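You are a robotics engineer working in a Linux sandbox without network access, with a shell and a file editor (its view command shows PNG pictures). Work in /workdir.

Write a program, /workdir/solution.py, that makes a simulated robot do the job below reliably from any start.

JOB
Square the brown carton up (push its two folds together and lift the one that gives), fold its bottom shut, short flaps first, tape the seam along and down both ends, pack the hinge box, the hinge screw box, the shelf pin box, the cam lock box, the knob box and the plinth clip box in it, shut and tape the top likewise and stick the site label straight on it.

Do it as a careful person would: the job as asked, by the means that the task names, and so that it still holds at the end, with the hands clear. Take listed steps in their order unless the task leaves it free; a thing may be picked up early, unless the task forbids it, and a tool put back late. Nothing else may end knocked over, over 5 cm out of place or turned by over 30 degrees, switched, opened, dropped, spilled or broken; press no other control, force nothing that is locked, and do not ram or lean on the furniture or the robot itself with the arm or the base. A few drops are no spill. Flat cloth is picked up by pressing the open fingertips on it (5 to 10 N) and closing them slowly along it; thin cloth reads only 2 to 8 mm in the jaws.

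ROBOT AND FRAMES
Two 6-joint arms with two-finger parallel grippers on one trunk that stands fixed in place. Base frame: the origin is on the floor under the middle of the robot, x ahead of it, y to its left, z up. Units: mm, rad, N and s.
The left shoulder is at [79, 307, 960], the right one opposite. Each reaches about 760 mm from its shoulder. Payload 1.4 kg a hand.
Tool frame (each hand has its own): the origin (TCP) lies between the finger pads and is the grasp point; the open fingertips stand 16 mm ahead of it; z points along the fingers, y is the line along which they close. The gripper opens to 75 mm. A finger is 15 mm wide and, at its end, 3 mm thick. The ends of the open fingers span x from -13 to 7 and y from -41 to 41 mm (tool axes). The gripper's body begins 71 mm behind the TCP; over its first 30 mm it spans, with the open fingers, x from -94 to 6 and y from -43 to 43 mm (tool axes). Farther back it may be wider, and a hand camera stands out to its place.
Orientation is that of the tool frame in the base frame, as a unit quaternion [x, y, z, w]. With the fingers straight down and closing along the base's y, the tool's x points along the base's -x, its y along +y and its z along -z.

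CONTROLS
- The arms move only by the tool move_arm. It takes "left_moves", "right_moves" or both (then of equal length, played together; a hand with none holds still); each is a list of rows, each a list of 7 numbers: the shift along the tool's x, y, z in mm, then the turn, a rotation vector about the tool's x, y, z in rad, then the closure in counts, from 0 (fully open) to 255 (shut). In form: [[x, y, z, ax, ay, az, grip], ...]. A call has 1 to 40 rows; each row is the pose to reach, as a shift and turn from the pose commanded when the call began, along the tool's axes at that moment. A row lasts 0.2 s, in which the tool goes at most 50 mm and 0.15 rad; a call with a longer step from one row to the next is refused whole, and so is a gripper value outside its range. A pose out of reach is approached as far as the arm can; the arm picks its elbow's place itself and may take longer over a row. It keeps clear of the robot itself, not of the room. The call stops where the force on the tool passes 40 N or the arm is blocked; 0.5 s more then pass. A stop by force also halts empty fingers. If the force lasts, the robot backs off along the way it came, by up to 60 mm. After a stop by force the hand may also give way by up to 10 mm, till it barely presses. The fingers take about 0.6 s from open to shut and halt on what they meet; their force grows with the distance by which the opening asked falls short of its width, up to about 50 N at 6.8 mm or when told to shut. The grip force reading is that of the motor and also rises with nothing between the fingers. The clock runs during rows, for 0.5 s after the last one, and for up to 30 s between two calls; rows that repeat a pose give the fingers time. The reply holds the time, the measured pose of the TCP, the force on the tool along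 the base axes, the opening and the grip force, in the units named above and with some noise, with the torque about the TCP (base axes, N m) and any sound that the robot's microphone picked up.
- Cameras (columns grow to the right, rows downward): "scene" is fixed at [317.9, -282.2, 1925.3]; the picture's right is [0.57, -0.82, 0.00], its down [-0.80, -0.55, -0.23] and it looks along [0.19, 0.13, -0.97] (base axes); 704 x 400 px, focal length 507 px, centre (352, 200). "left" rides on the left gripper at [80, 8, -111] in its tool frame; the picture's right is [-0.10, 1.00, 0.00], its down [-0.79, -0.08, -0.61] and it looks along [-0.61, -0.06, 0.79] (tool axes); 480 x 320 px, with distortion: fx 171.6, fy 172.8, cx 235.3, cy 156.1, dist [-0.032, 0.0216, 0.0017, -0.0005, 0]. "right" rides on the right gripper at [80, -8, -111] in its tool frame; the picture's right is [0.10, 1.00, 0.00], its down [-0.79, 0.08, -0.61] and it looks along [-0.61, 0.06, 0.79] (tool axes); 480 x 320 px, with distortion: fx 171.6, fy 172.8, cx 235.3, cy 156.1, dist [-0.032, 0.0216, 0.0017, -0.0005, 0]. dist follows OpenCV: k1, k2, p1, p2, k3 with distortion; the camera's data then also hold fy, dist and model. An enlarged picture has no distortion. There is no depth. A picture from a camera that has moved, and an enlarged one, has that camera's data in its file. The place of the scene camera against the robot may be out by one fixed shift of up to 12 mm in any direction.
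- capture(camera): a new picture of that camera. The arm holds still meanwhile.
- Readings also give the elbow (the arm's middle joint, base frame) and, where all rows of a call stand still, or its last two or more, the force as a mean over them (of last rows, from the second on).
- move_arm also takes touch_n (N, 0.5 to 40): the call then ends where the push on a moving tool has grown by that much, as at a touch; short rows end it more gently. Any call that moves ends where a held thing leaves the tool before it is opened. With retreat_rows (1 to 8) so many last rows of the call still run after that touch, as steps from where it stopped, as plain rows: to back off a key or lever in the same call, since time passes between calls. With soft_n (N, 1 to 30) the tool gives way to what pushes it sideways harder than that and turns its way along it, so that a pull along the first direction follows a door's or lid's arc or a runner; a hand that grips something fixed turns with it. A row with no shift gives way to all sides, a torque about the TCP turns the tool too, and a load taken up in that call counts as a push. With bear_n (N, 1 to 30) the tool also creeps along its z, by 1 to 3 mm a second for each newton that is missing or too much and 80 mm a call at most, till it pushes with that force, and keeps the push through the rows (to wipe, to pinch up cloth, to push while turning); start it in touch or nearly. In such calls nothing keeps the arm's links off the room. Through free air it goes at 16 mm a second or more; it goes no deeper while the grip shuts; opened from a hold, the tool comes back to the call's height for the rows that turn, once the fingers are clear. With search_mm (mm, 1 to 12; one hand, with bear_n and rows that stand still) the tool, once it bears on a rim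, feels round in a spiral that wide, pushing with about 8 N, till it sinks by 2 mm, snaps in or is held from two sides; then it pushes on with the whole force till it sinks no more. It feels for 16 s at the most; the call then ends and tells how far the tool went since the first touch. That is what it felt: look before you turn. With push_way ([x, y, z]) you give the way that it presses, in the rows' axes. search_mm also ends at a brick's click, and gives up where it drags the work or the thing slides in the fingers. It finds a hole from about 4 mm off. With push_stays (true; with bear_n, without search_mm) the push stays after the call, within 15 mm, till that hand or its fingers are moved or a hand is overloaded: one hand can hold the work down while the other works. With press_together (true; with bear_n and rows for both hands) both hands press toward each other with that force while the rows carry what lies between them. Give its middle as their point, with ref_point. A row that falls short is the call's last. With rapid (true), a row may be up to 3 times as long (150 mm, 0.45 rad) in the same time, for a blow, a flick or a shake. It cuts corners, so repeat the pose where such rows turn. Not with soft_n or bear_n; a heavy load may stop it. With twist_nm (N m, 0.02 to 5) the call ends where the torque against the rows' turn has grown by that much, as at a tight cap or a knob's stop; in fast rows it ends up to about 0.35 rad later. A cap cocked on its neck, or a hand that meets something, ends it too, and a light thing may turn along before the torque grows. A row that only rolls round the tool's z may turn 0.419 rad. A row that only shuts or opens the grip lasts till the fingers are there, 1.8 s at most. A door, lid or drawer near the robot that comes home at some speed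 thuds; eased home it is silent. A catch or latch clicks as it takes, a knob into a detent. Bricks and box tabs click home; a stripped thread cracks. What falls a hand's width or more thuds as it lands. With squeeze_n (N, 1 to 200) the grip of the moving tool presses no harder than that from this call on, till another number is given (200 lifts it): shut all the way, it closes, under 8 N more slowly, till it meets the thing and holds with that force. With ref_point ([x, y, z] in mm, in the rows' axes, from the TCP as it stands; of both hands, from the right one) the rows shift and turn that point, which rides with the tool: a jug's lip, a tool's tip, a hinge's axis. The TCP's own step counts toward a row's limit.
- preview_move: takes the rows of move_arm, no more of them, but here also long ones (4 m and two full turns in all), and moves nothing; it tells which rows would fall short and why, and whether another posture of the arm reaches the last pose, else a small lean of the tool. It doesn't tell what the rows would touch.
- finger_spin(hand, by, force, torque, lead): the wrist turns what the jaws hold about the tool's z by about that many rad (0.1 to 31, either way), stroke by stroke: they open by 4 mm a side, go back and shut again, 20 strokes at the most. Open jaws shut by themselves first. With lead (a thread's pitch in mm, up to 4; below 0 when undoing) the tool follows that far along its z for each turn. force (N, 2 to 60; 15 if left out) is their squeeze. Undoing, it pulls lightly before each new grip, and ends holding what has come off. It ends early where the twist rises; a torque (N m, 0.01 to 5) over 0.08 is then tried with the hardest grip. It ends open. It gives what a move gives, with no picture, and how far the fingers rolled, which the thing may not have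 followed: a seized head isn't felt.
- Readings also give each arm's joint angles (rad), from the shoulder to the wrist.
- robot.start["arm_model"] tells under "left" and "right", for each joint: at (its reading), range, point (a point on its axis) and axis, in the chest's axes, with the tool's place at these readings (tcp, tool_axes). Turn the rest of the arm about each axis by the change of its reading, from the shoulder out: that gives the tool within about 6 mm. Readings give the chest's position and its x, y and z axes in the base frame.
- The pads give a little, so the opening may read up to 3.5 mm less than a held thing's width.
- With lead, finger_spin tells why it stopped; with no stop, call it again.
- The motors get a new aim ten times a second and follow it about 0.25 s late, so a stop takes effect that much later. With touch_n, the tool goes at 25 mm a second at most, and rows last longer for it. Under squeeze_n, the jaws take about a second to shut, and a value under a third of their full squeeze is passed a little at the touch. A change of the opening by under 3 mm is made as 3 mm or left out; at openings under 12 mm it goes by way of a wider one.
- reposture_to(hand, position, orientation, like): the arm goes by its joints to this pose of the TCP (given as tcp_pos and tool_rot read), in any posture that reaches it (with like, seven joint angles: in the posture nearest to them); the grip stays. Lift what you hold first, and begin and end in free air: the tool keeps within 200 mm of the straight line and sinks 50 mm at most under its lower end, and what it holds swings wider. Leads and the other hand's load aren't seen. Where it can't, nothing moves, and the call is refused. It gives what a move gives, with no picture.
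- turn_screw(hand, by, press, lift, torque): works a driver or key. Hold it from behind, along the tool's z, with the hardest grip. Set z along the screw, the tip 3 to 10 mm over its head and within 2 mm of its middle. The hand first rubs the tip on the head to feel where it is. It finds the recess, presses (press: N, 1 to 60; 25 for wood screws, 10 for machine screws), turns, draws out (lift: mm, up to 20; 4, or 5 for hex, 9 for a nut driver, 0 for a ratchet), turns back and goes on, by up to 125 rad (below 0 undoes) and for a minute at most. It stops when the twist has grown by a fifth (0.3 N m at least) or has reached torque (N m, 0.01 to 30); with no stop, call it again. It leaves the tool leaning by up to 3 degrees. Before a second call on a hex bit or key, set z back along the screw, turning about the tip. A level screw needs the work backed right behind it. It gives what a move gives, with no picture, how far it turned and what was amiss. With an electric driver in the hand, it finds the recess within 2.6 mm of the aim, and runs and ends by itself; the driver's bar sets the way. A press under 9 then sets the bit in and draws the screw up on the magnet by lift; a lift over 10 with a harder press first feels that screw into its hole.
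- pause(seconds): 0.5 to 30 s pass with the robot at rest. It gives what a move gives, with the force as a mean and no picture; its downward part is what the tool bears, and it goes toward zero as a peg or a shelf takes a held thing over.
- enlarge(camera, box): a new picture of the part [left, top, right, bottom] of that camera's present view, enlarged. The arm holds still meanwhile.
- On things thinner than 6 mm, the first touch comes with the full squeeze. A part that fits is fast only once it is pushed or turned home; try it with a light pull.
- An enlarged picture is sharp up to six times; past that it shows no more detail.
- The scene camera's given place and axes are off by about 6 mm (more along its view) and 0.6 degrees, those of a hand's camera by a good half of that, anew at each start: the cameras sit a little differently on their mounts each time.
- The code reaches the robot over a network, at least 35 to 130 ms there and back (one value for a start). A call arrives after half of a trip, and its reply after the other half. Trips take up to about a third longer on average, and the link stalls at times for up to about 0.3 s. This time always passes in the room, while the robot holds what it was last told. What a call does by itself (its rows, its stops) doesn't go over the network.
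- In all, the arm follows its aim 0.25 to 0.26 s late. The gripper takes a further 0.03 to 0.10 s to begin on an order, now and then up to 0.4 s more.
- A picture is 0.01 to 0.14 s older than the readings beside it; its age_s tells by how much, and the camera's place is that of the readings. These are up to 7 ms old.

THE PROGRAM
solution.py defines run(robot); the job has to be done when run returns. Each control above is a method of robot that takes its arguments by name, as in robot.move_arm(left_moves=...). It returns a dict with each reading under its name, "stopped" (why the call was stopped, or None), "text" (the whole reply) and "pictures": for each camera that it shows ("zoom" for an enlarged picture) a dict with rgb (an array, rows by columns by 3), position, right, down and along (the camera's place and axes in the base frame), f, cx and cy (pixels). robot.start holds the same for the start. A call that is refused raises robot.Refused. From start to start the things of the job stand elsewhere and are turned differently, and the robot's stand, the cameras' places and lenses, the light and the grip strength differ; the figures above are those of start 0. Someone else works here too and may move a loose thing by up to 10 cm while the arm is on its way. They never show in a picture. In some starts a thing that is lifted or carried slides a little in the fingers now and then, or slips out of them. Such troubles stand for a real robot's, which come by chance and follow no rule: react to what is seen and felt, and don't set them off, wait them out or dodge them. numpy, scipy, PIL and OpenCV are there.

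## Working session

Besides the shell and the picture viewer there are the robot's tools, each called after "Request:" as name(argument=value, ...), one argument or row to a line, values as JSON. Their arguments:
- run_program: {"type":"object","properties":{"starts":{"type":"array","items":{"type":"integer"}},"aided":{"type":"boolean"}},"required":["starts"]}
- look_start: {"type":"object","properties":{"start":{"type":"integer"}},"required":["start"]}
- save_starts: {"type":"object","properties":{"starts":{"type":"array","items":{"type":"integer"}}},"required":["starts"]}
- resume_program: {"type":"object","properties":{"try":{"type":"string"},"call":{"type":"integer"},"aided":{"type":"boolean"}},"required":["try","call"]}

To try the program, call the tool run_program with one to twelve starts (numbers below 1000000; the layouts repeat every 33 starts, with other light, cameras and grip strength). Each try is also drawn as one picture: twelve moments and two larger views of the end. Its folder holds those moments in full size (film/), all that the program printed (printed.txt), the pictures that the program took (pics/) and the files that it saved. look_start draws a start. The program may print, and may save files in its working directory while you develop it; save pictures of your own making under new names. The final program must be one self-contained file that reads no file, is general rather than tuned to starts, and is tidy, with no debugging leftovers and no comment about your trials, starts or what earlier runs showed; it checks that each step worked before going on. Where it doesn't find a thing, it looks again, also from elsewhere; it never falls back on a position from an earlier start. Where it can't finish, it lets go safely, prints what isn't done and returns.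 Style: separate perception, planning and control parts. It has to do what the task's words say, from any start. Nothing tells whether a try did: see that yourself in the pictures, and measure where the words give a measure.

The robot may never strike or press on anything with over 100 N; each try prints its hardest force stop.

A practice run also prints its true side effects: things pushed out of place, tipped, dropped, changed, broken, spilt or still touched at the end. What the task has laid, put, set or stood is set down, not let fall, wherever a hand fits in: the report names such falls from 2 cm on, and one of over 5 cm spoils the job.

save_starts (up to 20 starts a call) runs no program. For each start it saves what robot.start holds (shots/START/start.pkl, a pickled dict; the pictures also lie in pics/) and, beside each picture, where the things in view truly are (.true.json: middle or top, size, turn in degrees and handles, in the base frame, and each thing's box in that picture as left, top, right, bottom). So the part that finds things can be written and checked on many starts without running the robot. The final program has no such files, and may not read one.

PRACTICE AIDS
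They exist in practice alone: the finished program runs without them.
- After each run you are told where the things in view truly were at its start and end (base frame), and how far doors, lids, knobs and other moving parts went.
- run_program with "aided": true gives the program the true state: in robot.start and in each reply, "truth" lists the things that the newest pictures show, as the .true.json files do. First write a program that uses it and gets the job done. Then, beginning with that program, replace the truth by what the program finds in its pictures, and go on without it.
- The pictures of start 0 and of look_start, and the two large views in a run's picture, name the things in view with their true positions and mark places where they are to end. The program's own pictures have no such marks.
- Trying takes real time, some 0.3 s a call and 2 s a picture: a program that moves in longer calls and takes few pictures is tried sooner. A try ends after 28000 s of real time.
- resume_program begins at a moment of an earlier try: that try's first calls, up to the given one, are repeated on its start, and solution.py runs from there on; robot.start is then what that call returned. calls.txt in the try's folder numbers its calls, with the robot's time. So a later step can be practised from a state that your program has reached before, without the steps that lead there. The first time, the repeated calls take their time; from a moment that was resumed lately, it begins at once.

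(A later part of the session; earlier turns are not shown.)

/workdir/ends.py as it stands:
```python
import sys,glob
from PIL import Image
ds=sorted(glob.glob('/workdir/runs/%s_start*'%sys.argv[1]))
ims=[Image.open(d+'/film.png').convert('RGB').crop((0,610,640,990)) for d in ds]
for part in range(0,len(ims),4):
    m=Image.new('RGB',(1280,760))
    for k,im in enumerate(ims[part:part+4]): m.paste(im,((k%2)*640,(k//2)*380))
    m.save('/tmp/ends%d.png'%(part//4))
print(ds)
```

View /tmp/ends0.png

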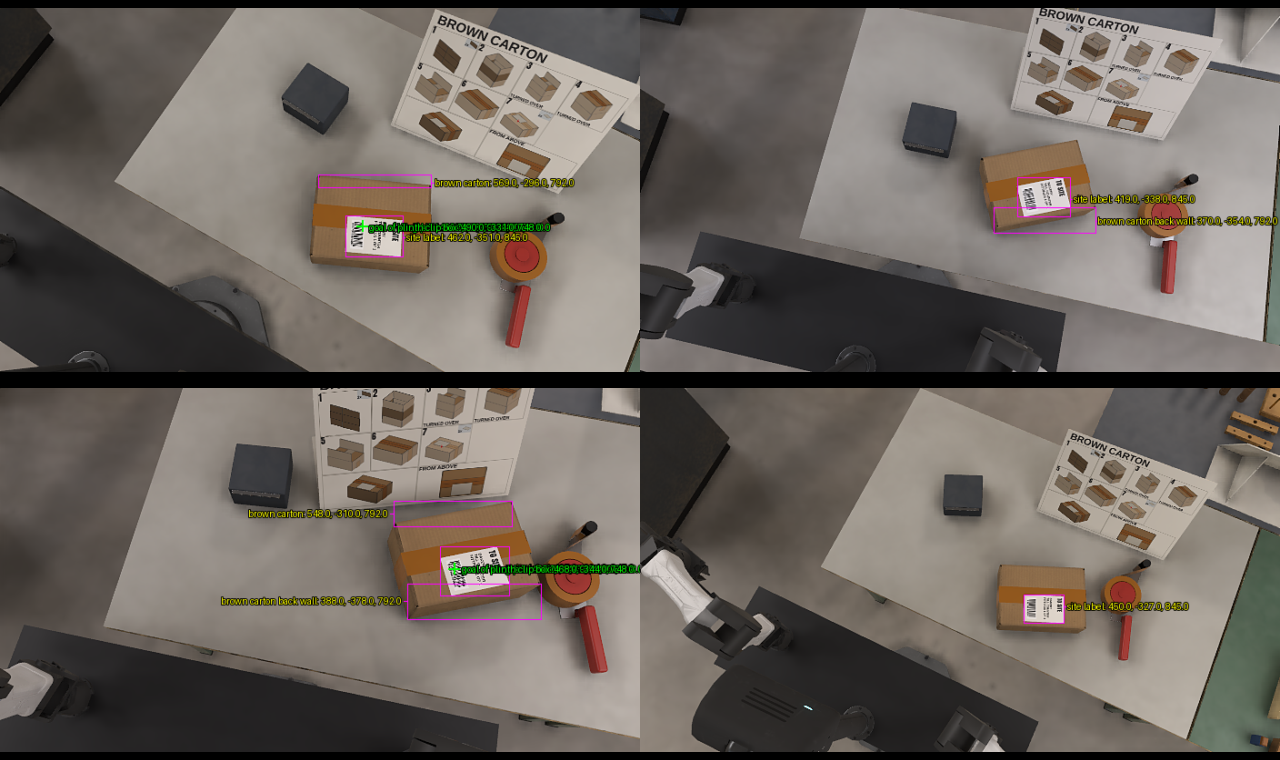

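View /tmp/ends1.png

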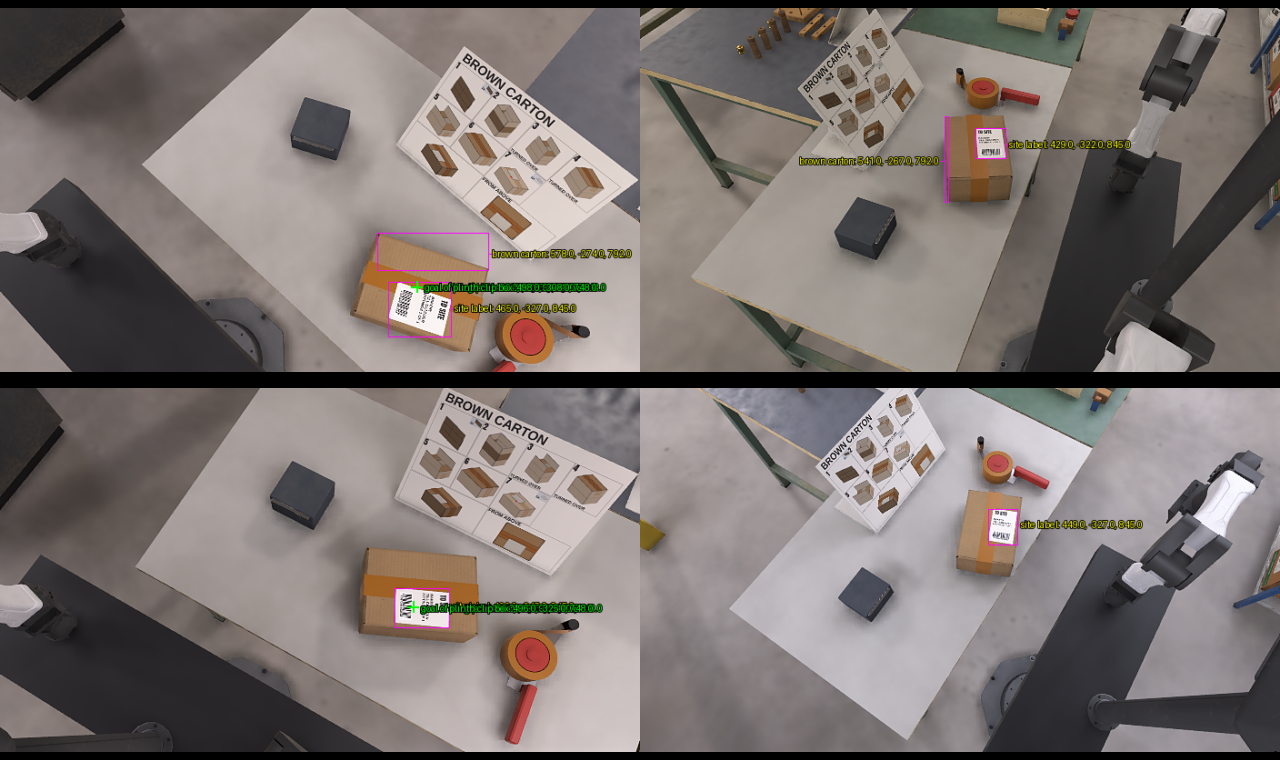

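Request:
run_program(
  starts=[156,157,158,159,160,161,162,163],
)

```text
start 156: the program ran to its end; ended at 1009 s after 608 calls; force stops 0; side effects: none; picture: runs/136_start156/film.png
truly, at the start (base frame, mm): hinge box middle [296.0, 201.0, 758.0], turned -3.0 degrees; brown carton inside top [415.0, -102.0, 828.0], turned -112.0 degrees; hinge screw box middle [258.0, 329.0, 756.0], turned 64.0 degrees; shelf pin box middle [297.0, 63.0, 754.0], turned -98.0 degrees; cam lock box middle [496.0, 270.0, 757.0], turned 22.0 degrees; knob box middle [465.0, 128.0, 759.0], turned 158.0 degrees; plinth clip box middle [387.0, 294.0, 757.0], turned 118.0 degrees; site label middle [567.0, 130.0, 815.0], turned -108.0 degrees; brown carton front bottom flap middle [369.0, -84.0, 742.0], turned to 0.0 degrees (shut 90.0, open 0.0); brown carton left bottom flap middle [386.0, -53.0, 749.0], turned to 0.0 degrees (shut 90.0, open 0.0); brown carton back bottom flap middle [305.0, -241.0, 752.0], turned to 0.0 degrees (shut 90.0, open 0.0); brown carton left wall middle [469.0, -87.0, 749.0], turned to 2.0 degrees (shut 90.0, open 0.0); brown carton right bottom flap middle [295.0, -275.0, 745.0], turned to -0.0 degrees (shut 90.0, open 0.0); brown carton back wall middle [391.0, -276.0, 752.0], turned to 178.0 degrees (shut 90.0, open 0.0); brown carton right wall middle [378.0, -309.0, 745.0], turned to 2.0 degrees (shut 90.0, open 0.0); brown carton left top flap middle [552.0, -121.0, 749.0], turned to 0.0 degrees (shut 90.0, open 0.0)
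truly, at the end (base frame, mm): hinge box middle [449.0, -404.0, 765.0], turned -159.0 degrees; brown carton inside top [452.0, -327.0, 748.0], turned -68.0 degrees; hinge screw box middle [514.0, -389.0, 763.0], turned 21.0 degrees; shelf pin box middle [424.0, -334.0, 759.0], turned -156.0 degrees; cam lock box middle [482.0, -318.0, 762.0], turned 22.0 degrees; knob box middle [425.0, -350.0, 799.0], turned -159.0 degrees; plinth clip box middle [485.0, -331.0, 797.0], turned 23.0 degrees; site label middle [420.0, -346.0, 845.0], turned -158.0 degrees; brown carton back wall middle [371.0, -361.0, 792.0], turned to 90.6 degrees (shut 90.0, open 0.0); brown carton back top flap middle [411.0, -345.0, 843.0], turned to 90.2 degrees (shut 90.0, open 0.0)
truly, parts that move: brown carton front bottom flap turns from 90 (shut) to 0 (open) degrees: 0 at the start, -2.8 to 90.3 on the way, 90 at the end; brown carton left bottom flap turns from 90 (shut) to 0 (open) degrees: 0 at the start, 0 to 166.3 on the way, 89.7 at the end; brown carton back bottom flap turns from 90 (shut) to 0 (open) degrees: 0 at the start, -3.7 to 90.3 on the way, 90 at the end; brown carton left wall turns from 90 (shut) to 0 (open) degrees: 2 at the start, 2 to 135 on the way, 89.4 at the end; brown carton right bottom flap turns from 90 (shut) to 0 (open) degrees: -0 at the start, -0 to 168.4 on the way, 89.7 at the end; brown carton back wall turns from 90 (shut) to 0 (open) degrees: 178 at the start, 45 to 178 on the way, 90.6 at the end; brown carton right wall turns from 90 (shut) to 0 (open) degrees: 2 at the start, 2 to 135 on the way, 89.4 at the end; brown carton left top flap turns from 90 (shut) to 0 (open) degrees: 0 at the start, -1.5 to 163.6 on the way, 90 at the end
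Trying again, since the fingers did not close on the shelf pin box as they should.
The carton is packed, taped and labelled.

start 157: the program ran to its end; ended at 972 s after 614 calls; force stops 0; side effects: none; picture: runs/136_start157/film.png
truly, at the start (base frame, mm): brown carton middle [494.0, -270.0, 742.0], turned -64.0 degrees; hinge box middle [511.0, 164.0, 758.0], turned -2.0 degrees; brown carton inside top [454.0, -289.0, 828.0], turned -64.0 degrees; hinge screw box middle [430.0, 43.0, 756.0], turned -86.0 degrees; shelf pin box middle [421.0, -82.0, 754.0], turned -172.0 degrees; cam lock box middle [696.0, 132.0, 757.0], turned -70.0 degrees; knob box middle [533.0, 63.0, 759.0], turned -69.0 degrees; plinth clip box middle [562.0, -29.0, 757.0], turned -83.0 degrees; site label middle [677.0, -7.0, 815.0], turned -117.0 degrees; brown carton left bottom flap middle [398.0, -278.0, 749.0], turned to 0.0 degrees (shut 90.0, open 0.0); brown carton front bottom flap middle [410.0, -311.0, 742.0], turned to 0.0 degrees (shut 90.0, open 0.0); brown carton left wall middle [479.0, -238.0, 749.0], turned to 2.0 degrees (shut 90.0, open 0.0); brown carton left top flap middle [560.0, -199.0, 749.0], turned to 0.0 degrees (shut 90.0, open 0.0); brown carton back bottom flap middle [485.0, -464.0, 752.0], turned to 0.0 degrees (shut 90.0, open 0.0); brown carton front top flap middle [579.0, -229.0, 742.0], turned to 0.0 degrees (shut 90.0, open 0.0); brown carton back wall middle [569.0, -422.0, 752.0], turned to 178.0 degrees (shut 90.0, open 0.0)
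truly, at the end (base frame, mm): brown carton middle [552.0, -265.0, 792.0], turned -66.0 degrees; hinge box middle [471.0, -374.0, 765.0], turned -158.0 degrees; hinge screw box middle [535.0, -357.0, 763.0], turned -157.0 degrees; shelf pin box middle [442.0, -308.0, 759.0], turned -155.0 degrees; knob box middle [445.0, -320.0, 799.0], turned -159.0 degrees; plinth clip box middle [505.0, -300.0, 797.0], turned -155.0 degrees; site label middle [440.0, -319.0, 845.0], turned -156.0 degrees
truly, parts that move: brown carton left bottom flap turns from 90 (shut) to 0 (open) degrees: 0 at the start, 0 to 164.9 on the way, 89.7 at the end; brown carton front bottom flap turns from 90 (shut) to 0 (open) degrees: 0 at the start, -1.8 to 90.3 on the way, 90 at the end; brown carton left wall turns from 90 (shut) to 0 (open) degrees: 2 at the start, 2 to 135 on the way, 89.7 at the end; brown carton left top flap turns from 90 (shut) to 0 (open) degrees: 0 at the start, -1.5 to 163.4 on the way, 89.9 at the end; brown carton back bottom flap turns from 90 (shut) to 0 (open) degrees: 0 at the start, -6.6 to 90.3 on the way, 90 at the end; brown carton front top flap turns from 90 (shut) to 0 (open) degrees: 0 at the start, -2.4 to 90.3 on the way, 90.2 at the end; brown carton back wall turns from 90 (shut) to 0 (open) degrees: 178 at the start, 45 to 178 on the way, 90.3 at the end; brown carton back top flap turns from 90 (shut) to 0 (open) degrees: 0 at the start, -0.8 to 90.3 on the way, 90.2 at the end
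Trying again, since stopped in row 6 (left hand): the held thing left the tool; the commanded pose is now the measured one.
Trying again, since stopped in row 4 (right hand): the held thing left the tool; the commanded pose is now the measured one.
The carton is packed, taped and labelled.

start 158: the program ran to its end; ended at 971 s after 595 calls; force stops 0; side effects: none; picture: runs/136_start158/film.png
truly, at the start (base frame, mm): brown carton middle [488.0, -120.0, 742.0], turned -87.0 degrees; hinge box middle [365.0, 301.0, 758.0], turned 24.0 degrees; brown carton inside top [443.0, -123.0, 828.0], turned -87.0 degrees; hinge screw box middle [362.0, 57.0, 756.0], turned -61.0 degrees; shelf pin box middle [479.0, 316.0, 754.0], turned 172.0 degrees; cam lock box middle [469.0, 68.0, 757.0], turned -58.0 degrees; knob box middle [388.0, 168.0, 759.0], turned -79.0 degrees; plinth clip box middle [632.0, 281.0, 757.0], turned -151.0 degrees; site label middle [644.0, 119.0, 815.0], turned -85.0 degrees; brown carton left bottom flap middle [396.0, -90.0, 749.0], turned to 0.0 degrees (shut 90.0, open 0.0); brown carton front bottom flap middle [394.0, -125.0, 742.0], turned to 0.0 degrees (shut 90.0, open 0.0); brown carton left wall middle [486.0, -85.0, 749.0], turned to 2.0 degrees (shut 90.0, open 0.0); brown carton back bottom flap middle [403.0, -295.0, 752.0], turned to 0.0 degrees (shut 90.0, open 0.0); brown carton back wall middle [497.0, -290.0, 752.0], turned to 178.0 degrees (shut 90.0, open 0.0); brown carton left top flap middle [576.0, -80.0, 749.0], turned to 0.0 degrees (shut 90.0, open 0.0); brown carton front top flap middle [581.0, -115.0, 742.0], turned to 0.0 degrees (shut 90.0, open 0.0)
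truly, at the end (base frame, mm): brown carton middle [533.0, -252.0, 792.0], turned -68.0 degrees; hinge box middle [451.0, -363.0, 765.0], turned 23.0 degrees; brown carton inside top [453.0, -285.0, 748.0], turned -68.0 degrees; hinge screw box middle [515.0, -345.0, 763.0], turned -157.0 degrees; shelf pin box middle [426.0, -293.0, 757.0], turned 25.0 degrees; cam lock box middle [480.0, -273.0, 762.0], turned -157.0 degrees; knob box middle [424.0, -307.0, 798.0], turned -158.0 degrees; plinth clip box middle [485.0, -291.0, 797.0], turned -157.0 degrees; site label middle [418.0, -304.0, 845.0], turned -158.0 degrees; brown carton back wall middle [373.0, -320.0, 792.0], turned to 90.6 degrees (shut 90.0, open 0.0)
truly, parts that move: brown carton left bottom flap turns from 90 (shut) to 0 (open) degrees: 0 at the start, 0 to 162.9 on the way, 89.7 at the end; brown carton front bottom flap turns from 90 (shut) to 0 (open) degrees: 0 at the start, -1.8 to 90.3 on the way, 90 at the end; brown carton left wall turns from 90 (shut) to 0 (open) degrees: 2 at the start, 2 to 135 on the way, 89.4 at the end; brown carton back bottom flap turns from 90 (shut) to 0 (open) degrees: 0 at the start, -1.7 to 90.3 on the way, 90 at the end; brown carton back wall turns from 90 (shut) to 0 (open) degrees: 178 at the start, 45 to 178 on the way, 90.6 at the end; brown carton left top flap turns from 90 (shut) to 0 (open) degrees: 0 at the start, -1.5 to 162.2 on the way, 89.9 at the end; brown carton front top flap turns from 90 (shut) to 0 (open) degrees: 0 at the start, -2 to 90.3 on the way, 90.2 at the end; brown carton back top flap turns from 90 (shut) to 0 (open) degrees: 0 at the start, -0.4 to 90.3 on the way, 90.2 at the end
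The carton is packed, taped and labelled.

start 159: the program ran to its end; ended at 945 s after 564 calls; force stops 0; side effects: none; picture: runs/136_start159/film.png
truly, at the start (base frame, mm): brown carton middle [484.0, -246.0, 742.0], turned -92.0 degrees; hinge box middle [363.0, 156.0, 758.0], turned 136.0 degrees; brown carton inside top [439.0, -245.0, 828.0], turned -92.0 degrees; hinge screw box middle [365.0, 52.0, 756.0], turned 8.0 degrees; shelf pin box middle [486.0, 68.0, 754.0], turned 34.0 degrees; cam lock box middle [478.0, 202.0, 757.0], turned -32.0 degrees; knob box middle [535.0, -37.0, 759.0], turned -118.0 degrees; plinth clip box middle [409.0, -49.0, 757.0], turned 133.0 degrees; site label middle [668.0, 18.0, 815.0], turned -112.0 degrees; brown carton left bottom flap middle [395.0, -208.0, 749.0], turned to 0.0 degrees (shut 90.0, open 0.0); brown carton front bottom flap middle [390.0, -243.0, 742.0], turned to 0.0 degrees (shut 90.0, open 0.0); brown carton left wall middle [485.0, -211.0, 749.0], turned to 2.0 degrees (shut 90.0, open 0.0); brown carton back bottom flap middle [383.0, -412.0, 752.0], turned to 0.0 degrees (shut 90.0, open 0.0); brown carton back wall middle [477.0, -416.0, 752.0], turned to 178.0 degrees (shut 90.0, open 0.0); brown carton left top flap middle [575.0, -215.0, 749.0], turned to 0.0 degrees (shut 90.0, open 0.0); brown carton front top flap middle [577.0, -250.0, 742.0], turned to 0.0 degrees (shut 90.0, open 0.0)
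truly, at the end (base frame, mm): brown carton middle [558.0, -287.0, 792.0], turned -68.0 degrees; hinge box middle [476.0, -392.0, 765.0], turned 21.0 degrees; hinge screw box middle [541.0, -377.0, 763.0], turned -158.0 degrees; shelf pin box middle [450.0, -324.0, 759.0], turned 23.0 degrees; cam lock box middle [506.0, -308.0, 762.0], turned -157.0 degrees; knob box middle [452.0, -340.0, 799.0], turned -159.0 degrees; plinth clip box middle [513.0, -323.0, 797.0], turned 23.0 degrees; site label middle [444.0, -339.0, 845.0], turned -159.0 degrees; brown carton back wall middle [398.0, -354.0, 792.0], turned to 90.6 degrees (shut 90.0, open 0.0)
truly, parts that move: brown carton left bottom flap turns from 90 (shut) to 0 (open) degrees: 0 at the start, 0 to 163.2 on the way, 89.7 at the end; brown carton front bottom flap turns from 90 (shut) to 0 (open) degrees: 0 at the start, -1.5 to 90.3 on the way, 90 at the end; brown carton left wall turns from 90 (shut) to 0 (open) degrees: 2 at the start, 2 to 135 on the way, 89.4 at the end; brown carton back bottom flap turns from 90 (shut) to 0 (open) degrees: 0 at the start, -4.3 to 90.3 on the way, 90 at the end; brown carton back wall turns from 90 (shut) to 0 (open) degrees: 178 at the start, 45 to 178 on the way, 90.6 at the end; brown carton left top flap turns from 90 (shut) to 0 (open) degrees: 0 at the start, -1.4 to 162.7 on the way, 89.9 at the end; brown carton front top flap turns from 90 (shut) to 0 (open) degrees: 0 at the start, -1.8 to 90.3 on the way, 90.2 at the end; brown carton back top flap turns from 90 (shut) to 0 (open) degrees: 0 at the start, -0.8 to 90.3 on the way, 90.2 at the end
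The carton is packed, taped and labelled.

start 160: the program ran to its end; ended at 1019 s after 626 calls; force stops 0; side effects: none; picture: runs/136_start160/film.png
truly, at the start (base frame, mm): hinge box middle [290.0, 158.0, 758.0], turned -22.0 degrees; brown carton inside top [350.0, -220.0, 828.0], turned -90.0 degrees; hinge screw box middle [227.0, 48.0, 756.0], turned -4.0 degrees; shelf pin box middle [282.0, -38.0, 754.0], turned -89.0 degrees; cam lock box middle [382.0, 217.0, 757.0], turned 86.0 degrees; knob box middle [392.0, 41.0, 759.0], turned -92.0 degrees; plinth clip box middle [371.0, -59.0, 757.0], turned 106.0 degrees; site label middle [515.0, 25.0, 815.0], turned -90.0 degrees; brown carton left bottom flap middle [305.0, -185.0, 749.0], turned to 0.0 degrees (shut 90.0, open 0.0); brown carton front bottom flap middle [301.0, -220.0, 742.0], turned to 0.0 degrees (shut 90.0, open 0.0); brown carton left wall middle [395.0, -185.0, 749.0], turned to 2.0 degrees (shut 90.0, open 0.0); brown carton left top flap middle [485.0, -185.0, 749.0], turned to 0.0 degrees (shut 90.0, open 0.0); brown carton front top flap middle [489.0, -220.0, 742.0], turned to 0.0 degrees (shut 90.0, open 0.0); brown carton back bottom flap middle [301.0, -390.0, 752.0], turned to 0.0 degrees (shut 90.0, open 0.0); brown carton back wall middle [395.0, -390.0, 752.0], turned to 178.0 degrees (shut 90.0, open 0.0); brown carton back top flap middle [489.0, -390.0, 752.0], turned to 0.0 degrees (shut 90.0, open 0.0)
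truly, at the end (base frame, mm): hinge box middle [485.0, -408.0, 765.0], turned -159.0 degrees; brown carton inside top [488.0, -335.0, 748.0], turned -68.0 degrees; hinge screw box middle [521.0, -340.0, 800.0], turned 23.0 degrees; shelf pin box middle [552.0, -400.0, 761.0], turned 23.0 degrees; cam lock box middle [454.0, -336.0, 763.0], turned -157.0 degrees; knob box middle [519.0, -330.0, 764.0], turned -157.0 degrees; plinth clip box middle [464.0, -361.0, 799.0], turned 22.0 degrees; site label middle [456.0, -354.0, 845.0], turned -158.0 degrees
truly, parts that move: brown carton left bottom flap turns from 90 (shut) to 0 (open) degrees: 0 at the start, 0 to 163.8 on the way, 89.7 at the end; brown carton front bottom flap turns from 90 (shut) to 0 (open) degrees: 0 at the start, -1.5 to 90.3 on the way, 90 at the end; brown carton left wall turns from 90 (shut) to 0 (open) degrees: 2 at the start, 2 to 135 on the way, 89.6 at the end; brown carton left top flap turns from 90 (shut) to 0 (open) degrees: 0 at the start, -7.3 to 161.9 on the way, 90 at the end; brown carton front top flap turns from 90 (shut) to 0 (open) degrees: 0 at the start, -1.6 to 90.3 on the way, 90.2 at the end; brown carton back bottom flap turns from 90 (shut) to 0 (open) degrees: 0 at the start, -4 to 90.3 on the way, 90 at the end; brown carton back wall turns from 90 (shut) to 0 (open) degrees: 178 at the start, 45 to 178 on the way, 90.4 at the end; brown carton back top flap turns from 90 (shut) to 0 (open) degrees: 0 at the start, -0.5 to 90.3 on the way, 90.2 at the end
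Trying again, since the knob box did not get down to its place in the carton.
The carton is packed, taped and labelled.

start 161: the program ran to its end; ended at 1008 s after 651 calls; force stops 0; side effects: none; picture: runs/136_start161/film.png
truly, at the start (base frame, mm): brown carton middle [378.0, -272.0, 742.0], turned -59.0 degrees; hinge box middle [264.0, 32.0, 758.0], turned 173.0 degrees; brown carton inside top [340.0, -295.0, 828.0], turned -59.0 degrees; hinge screw box middle [269.0, 162.0, 756.0], turned 112.0 degrees; shelf pin box middle [407.0, 1.0, 754.0], turned -12.0 degrees; cam lock box middle [378.0, 155.0, 757.0], turned -76.0 degrees; knob box middle [301.0, -55.0, 759.0], turned -80.0 degrees; plinth clip box middle [494.0, 138.0, 757.0], turned 133.0 degrees; site label middle [561.0, 8.0, 815.0], turned -104.0 degrees; brown carton left wall middle [360.0, -242.0, 749.0], turned to 2.0 degrees (shut 90.0, open 0.0); brown carton left bottom flap middle [283.0, -288.0, 749.0], turned to 0.0 degrees (shut 90.0, open 0.0); brown carton front bottom flap middle [298.0, -320.0, 742.0], turned to 0.0 degrees (shut 90.0, open 0.0); brown carton left top flap middle [437.0, -196.0, 749.0], turned to 0.0 degrees (shut 90.0, open 0.0); brown carton front top flap middle [459.0, -224.0, 742.0], turned to 0.0 degrees (shut 90.0, open 0.0); brown carton back wall middle [465.0, -418.0, 752.0], turned to 178.0 degrees (shut 90.0, open 0.0); brown carton back bottom flap middle [385.0, -466.0, 752.0], turned to 0.0 degrees (shut 90.0, open 0.0)
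truly, at the end (base frame, mm): brown carton middle [552.0, -311.0, 792.0], turned -69.0 degrees; hinge box middle [466.0, -417.0, 765.0], turned 20.0 degrees; hinge screw box middle [530.0, -403.0, 763.0], turned 21.0 degrees; shelf pin box middle [438.0, -344.0, 759.0], turned -157.0 degrees; cam lock box middle [497.0, -332.0, 762.0], turned -157.0 degrees; knob box middle [440.0, -364.0, 799.0], turned -159.0 degrees; plinth clip box middle [502.0, -348.0, 797.0], turned 23.0 degrees; site label middle [438.0, -360.0, 845.0], turned -159.0 degrees
truly, parts that move: brown carton left wall turns from 90 (shut) to 0 (open) degrees: 2 at the start, 2 to 135 on the way, 89.5 at the end; brown carton left bottom flap turns from 90 (shut) to 0 (open) degrees: 0 at the start, 0 to 164.6 on the way, 89.7 at the end; brown carton front bottom flap turns from 90 (shut) to 0 (open) degrees: 0 at the start, -2 to 90.3 on the way, 90 at the end; brown carton left top flap turns from 90 (shut) to 0 (open) degrees: 0 at the start, -1.5 to 164.3 on the way, 89.9 at the end; brown carton front top flap turns from 90 (shut) to 0 (open) degrees: 0 at the start, -4.2 to 90.3 on the way, 90.2 at the end; brown carton back wall turns from 90 (shut) to 0 (open) degrees: 178 at the start, 45 to 178 on the way, 90.5 at the end; brown carton back bottom flap turns from 90 (shut) to 0 (open) degrees: 0 at the start, -4.9 to 90.3 on the way, 90 at the end; brown carton back top flap turns from 90 (shut) to 0 (open) degrees: 0 at the start, -0.5 to 90.3 on the way, 90.2 at the end
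Trying again, since the fingers did not close on the hinge screw box as they should.
Trying again, since stopped in row 6 (right hand): the held thing left the tool; the commanded pose is now the measured one.
The carton is packed, taped and labelled.

start 162: the program ran to its end; ended at 1002 s after 602 calls; force stops 0; side effects: none; picture: runs/136_start162/film.png
truly, at the start (base frame, mm): hinge box middle [413.0, 225.0, 758.0], turned -53.0 degrees; brown carton inside top [500.0, -170.0, 828.0], turned -90.0 degrees; hinge screw box middle [561.0, 246.0, 756.0], turned 119.0 degrees; shelf pin box middle [435.0, -5.0, 754.0], turned -90.0 degrees; cam lock box middle [510.0, 14.0, 757.0], turned 176.0 degrees; knob box middle [542.0, 91.0, 759.0], turned -92.0 degrees; plinth clip box middle [665.0, 191.0, 757.0], turned -155.0 degrees; site label middle [665.0, 75.0, 815.0], turned -90.0 degrees; brown carton left bottom flap middle [455.0, -135.0, 749.0], turned to 0.0 degrees (shut 90.0, open 0.0); brown carton front bottom flap middle [451.0, -170.0, 742.0], turned to 0.0 degrees (shut 90.0, open 0.0); brown carton back bottom flap middle [451.0, -340.0, 752.0], turned to 0.0 degrees (shut 90.0, open 0.0); brown carton left wall middle [545.0, -135.0, 749.0], turned to 2.0 degrees (shut 90.0, open 0.0); brown carton back wall middle [545.0, -340.0, 752.0], turned to 178.0 degrees (shut 90.0, open 0.0); brown carton left top flap middle [635.0, -135.0, 749.0], turned to 0.0 degrees (shut 90.0, open 0.0); brown carton front top flap middle [639.0, -170.0, 742.0], turned to 0.0 degrees (shut 90.0, open 0.0); brown carton back top flap middle [639.0, -340.0, 752.0], turned to 0.0 degrees (shut 90.0, open 0.0)
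truly, at the end (base frame, mm): hinge box middle [494.0, -376.0, 765.0], turned -153.0 degrees; shelf pin box middle [463.0, -305.0, 759.0], turned -153.0 degrees; cam lock box middle [516.0, -283.0, 762.0], turned 28.0 degrees; knob box middle [462.0, -320.0, 799.0], turned -154.0 degrees; site label middle [453.0, -318.0, 845.0], turned -154.0 degrees
truly, parts that move: brown carton left bottom flap turns from 90 (shut) to 0 (open) degrees: 0 at the start, 0 to 161.2 on the way, 89.7 at the end; brown carton front bottom flap turns from 90 (shut) to 0 (open) degrees: 0 at the start, -1.4 to 90.3 on the way, 90 at the end; brown carton back bottom flap turns from 90 (shut) to 0 (open) degrees: 0 at the start, -3.1 to 90.3 on the way, 90 at the end; brown carton left wall turns from 90 (shut) to 0 (open) degrees: 2 at the start, 2 to 135 on the way, 89.6 at the end; brown carton back wall turns from 90 (shut) to 0 (open) degrees: 178 at the start, 45 to 178 on the way, 90.4 at the end; brown carton left top flap turns from 90 (shut) to 0 (open) degrees: 0 at the start, -1.4 to 160.1 on the way, 89.9 at the end; brown carton front top flap turns from 90 (shut) to 0 (open) degrees: 0 at the start, -2 to 90.3 on the way, 90.2 at the end; brown carton back top flap turns from 90 (shut) to 0 (open) degrees: 0 at the start, -0.7 to 90.3 on the way, 90.2 at the end
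The carton is packed, taped and labelled.

start 163: the program ran to its end; ended at 937 s after 600 calls; force stops 0; side effects: none; picture: runs/136_start163/film.png
truly, at the start (base frame, mm): brown carton middle [495.0, -244.0, 742.0], turned -95.0 degrees; hinge box middle [494.0, 154.0, 758.0], turned -151.0 degrees; brown carton inside top [450.0, -240.0, 828.0], turned -95.0 degrees; hinge screw box middle [497.0, 56.0, 756.0], turned -88.0 degrees; shelf pin box middle [403.0, -65.0, 754.0], turned -91.0 degrees; cam lock box middle [659.0, 136.0, 757.0], turned 16.0 degrees; knob box middle [403.0, 187.0, 759.0], turned -171.0 degrees; plinth clip box middle [553.0, -60.0, 757.0], turned 39.0 degrees; site label middle [721.0, -49.0, 815.0], turned -81.0 degrees; brown carton front bottom flap middle [401.0, -236.0, 742.0], turned to 0.0 degrees (shut 90.0, open 0.0); brown carton left bottom flap middle [408.0, -201.0, 749.0], turned to 0.0 degrees (shut 90.0, open 0.0); brown carton back bottom flap middle [386.0, -405.0, 752.0], turned to 0.0 degrees (shut 90.0, open 0.0); brown carton left wall middle [498.0, -209.0, 749.0], turned to 2.0 degrees (shut 90.0, open 0.0); brown carton back wall middle [479.0, -413.0, 752.0], turned to 178.0 degrees (shut 90.0, open 0.0); brown carton left top flap middle [587.0, -217.0, 749.0], turned to 0.0 degrees (shut 90.0, open 0.0); brown carton front top flap middle [588.0, -253.0, 742.0], turned to 0.0 degrees (shut 90.0, open 0.0)
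truly, at the end (base frame, mm): brown carton middle [543.0, -308.0, 792.0], turned -71.0 degrees; hinge box middle [453.0, -409.0, 765.0], turned 18.0 degrees; hinge screw box middle [518.0, -398.0, 763.0], turned -161.0 degrees; shelf pin box middle [430.0, -340.0, 759.0], turned -159.0 degrees; knob box middle [429.0, -355.0, 799.0], turned -161.0 degrees; plinth clip box middle [490.0, -344.0, 797.0], turned 19.0 degrees; site label middle [426.0, -355.0, 845.0], turned -161.0 degrees; brown carton back wall middle [379.0, -365.0, 792.0], turned to 90.3 degrees (shut 90.0, open 0.0)
truly, parts that move: brown carton front bottom flap turns from 90 (shut) to 0 (open) degrees: 0 at the start, -2.4 to 90.3 on the way, 90 at the end; brown carton left bottom flap turns from 90 (shut) to 0 (open) degrees: 0 at the start, 0 to 164.7 on the way, 89.7 at the end; brown carton back bottom flap turns from 90 (shut) to 0 (open) degrees: 0 at the start, -8.7 to 90.3 on the way, 90 at the end; brown carton left wall turns from 90 (shut) to 0 (open) degrees: 2 at the start, 2 to 135 on the way, 89.7 at the end; brown carton back wall turns from 90 (shut) to 0 (open) degrees: 178 at the start, 45 to 178 on the way, 90.3 at the end; brown carton left top flap turns from 90 (shut) to 0 (open) degrees: 0 at the start, -1.3 to 163.1 on the way, 89.9 at the end; brown carton front top flap turns from 90 (shut) to 0 (open) degrees: 0 at the start, -2 to 90.3 on the way, 90.2 at the end; brown carton back top flap turns from 90 (shut) to 0 (open) degrees: 0 at the start, -0.5 to 90.3 on the way, 90.2 at the end
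The carton is packed, taped and labelled.
```

```bash
cd /workdir; python3 ends.py 136 >/dev/null; grep -n "left the tool" runs/136_start157/calls.txt runs/136_start161/calls.txt runs/135_start152/calls.txt | cut -c1-250; head -3 runs/136_start157/calls.txt
```

```text
1 3.6 s move_arm
2 4.4 s reposture_to
3 7.4 s move_arm
```

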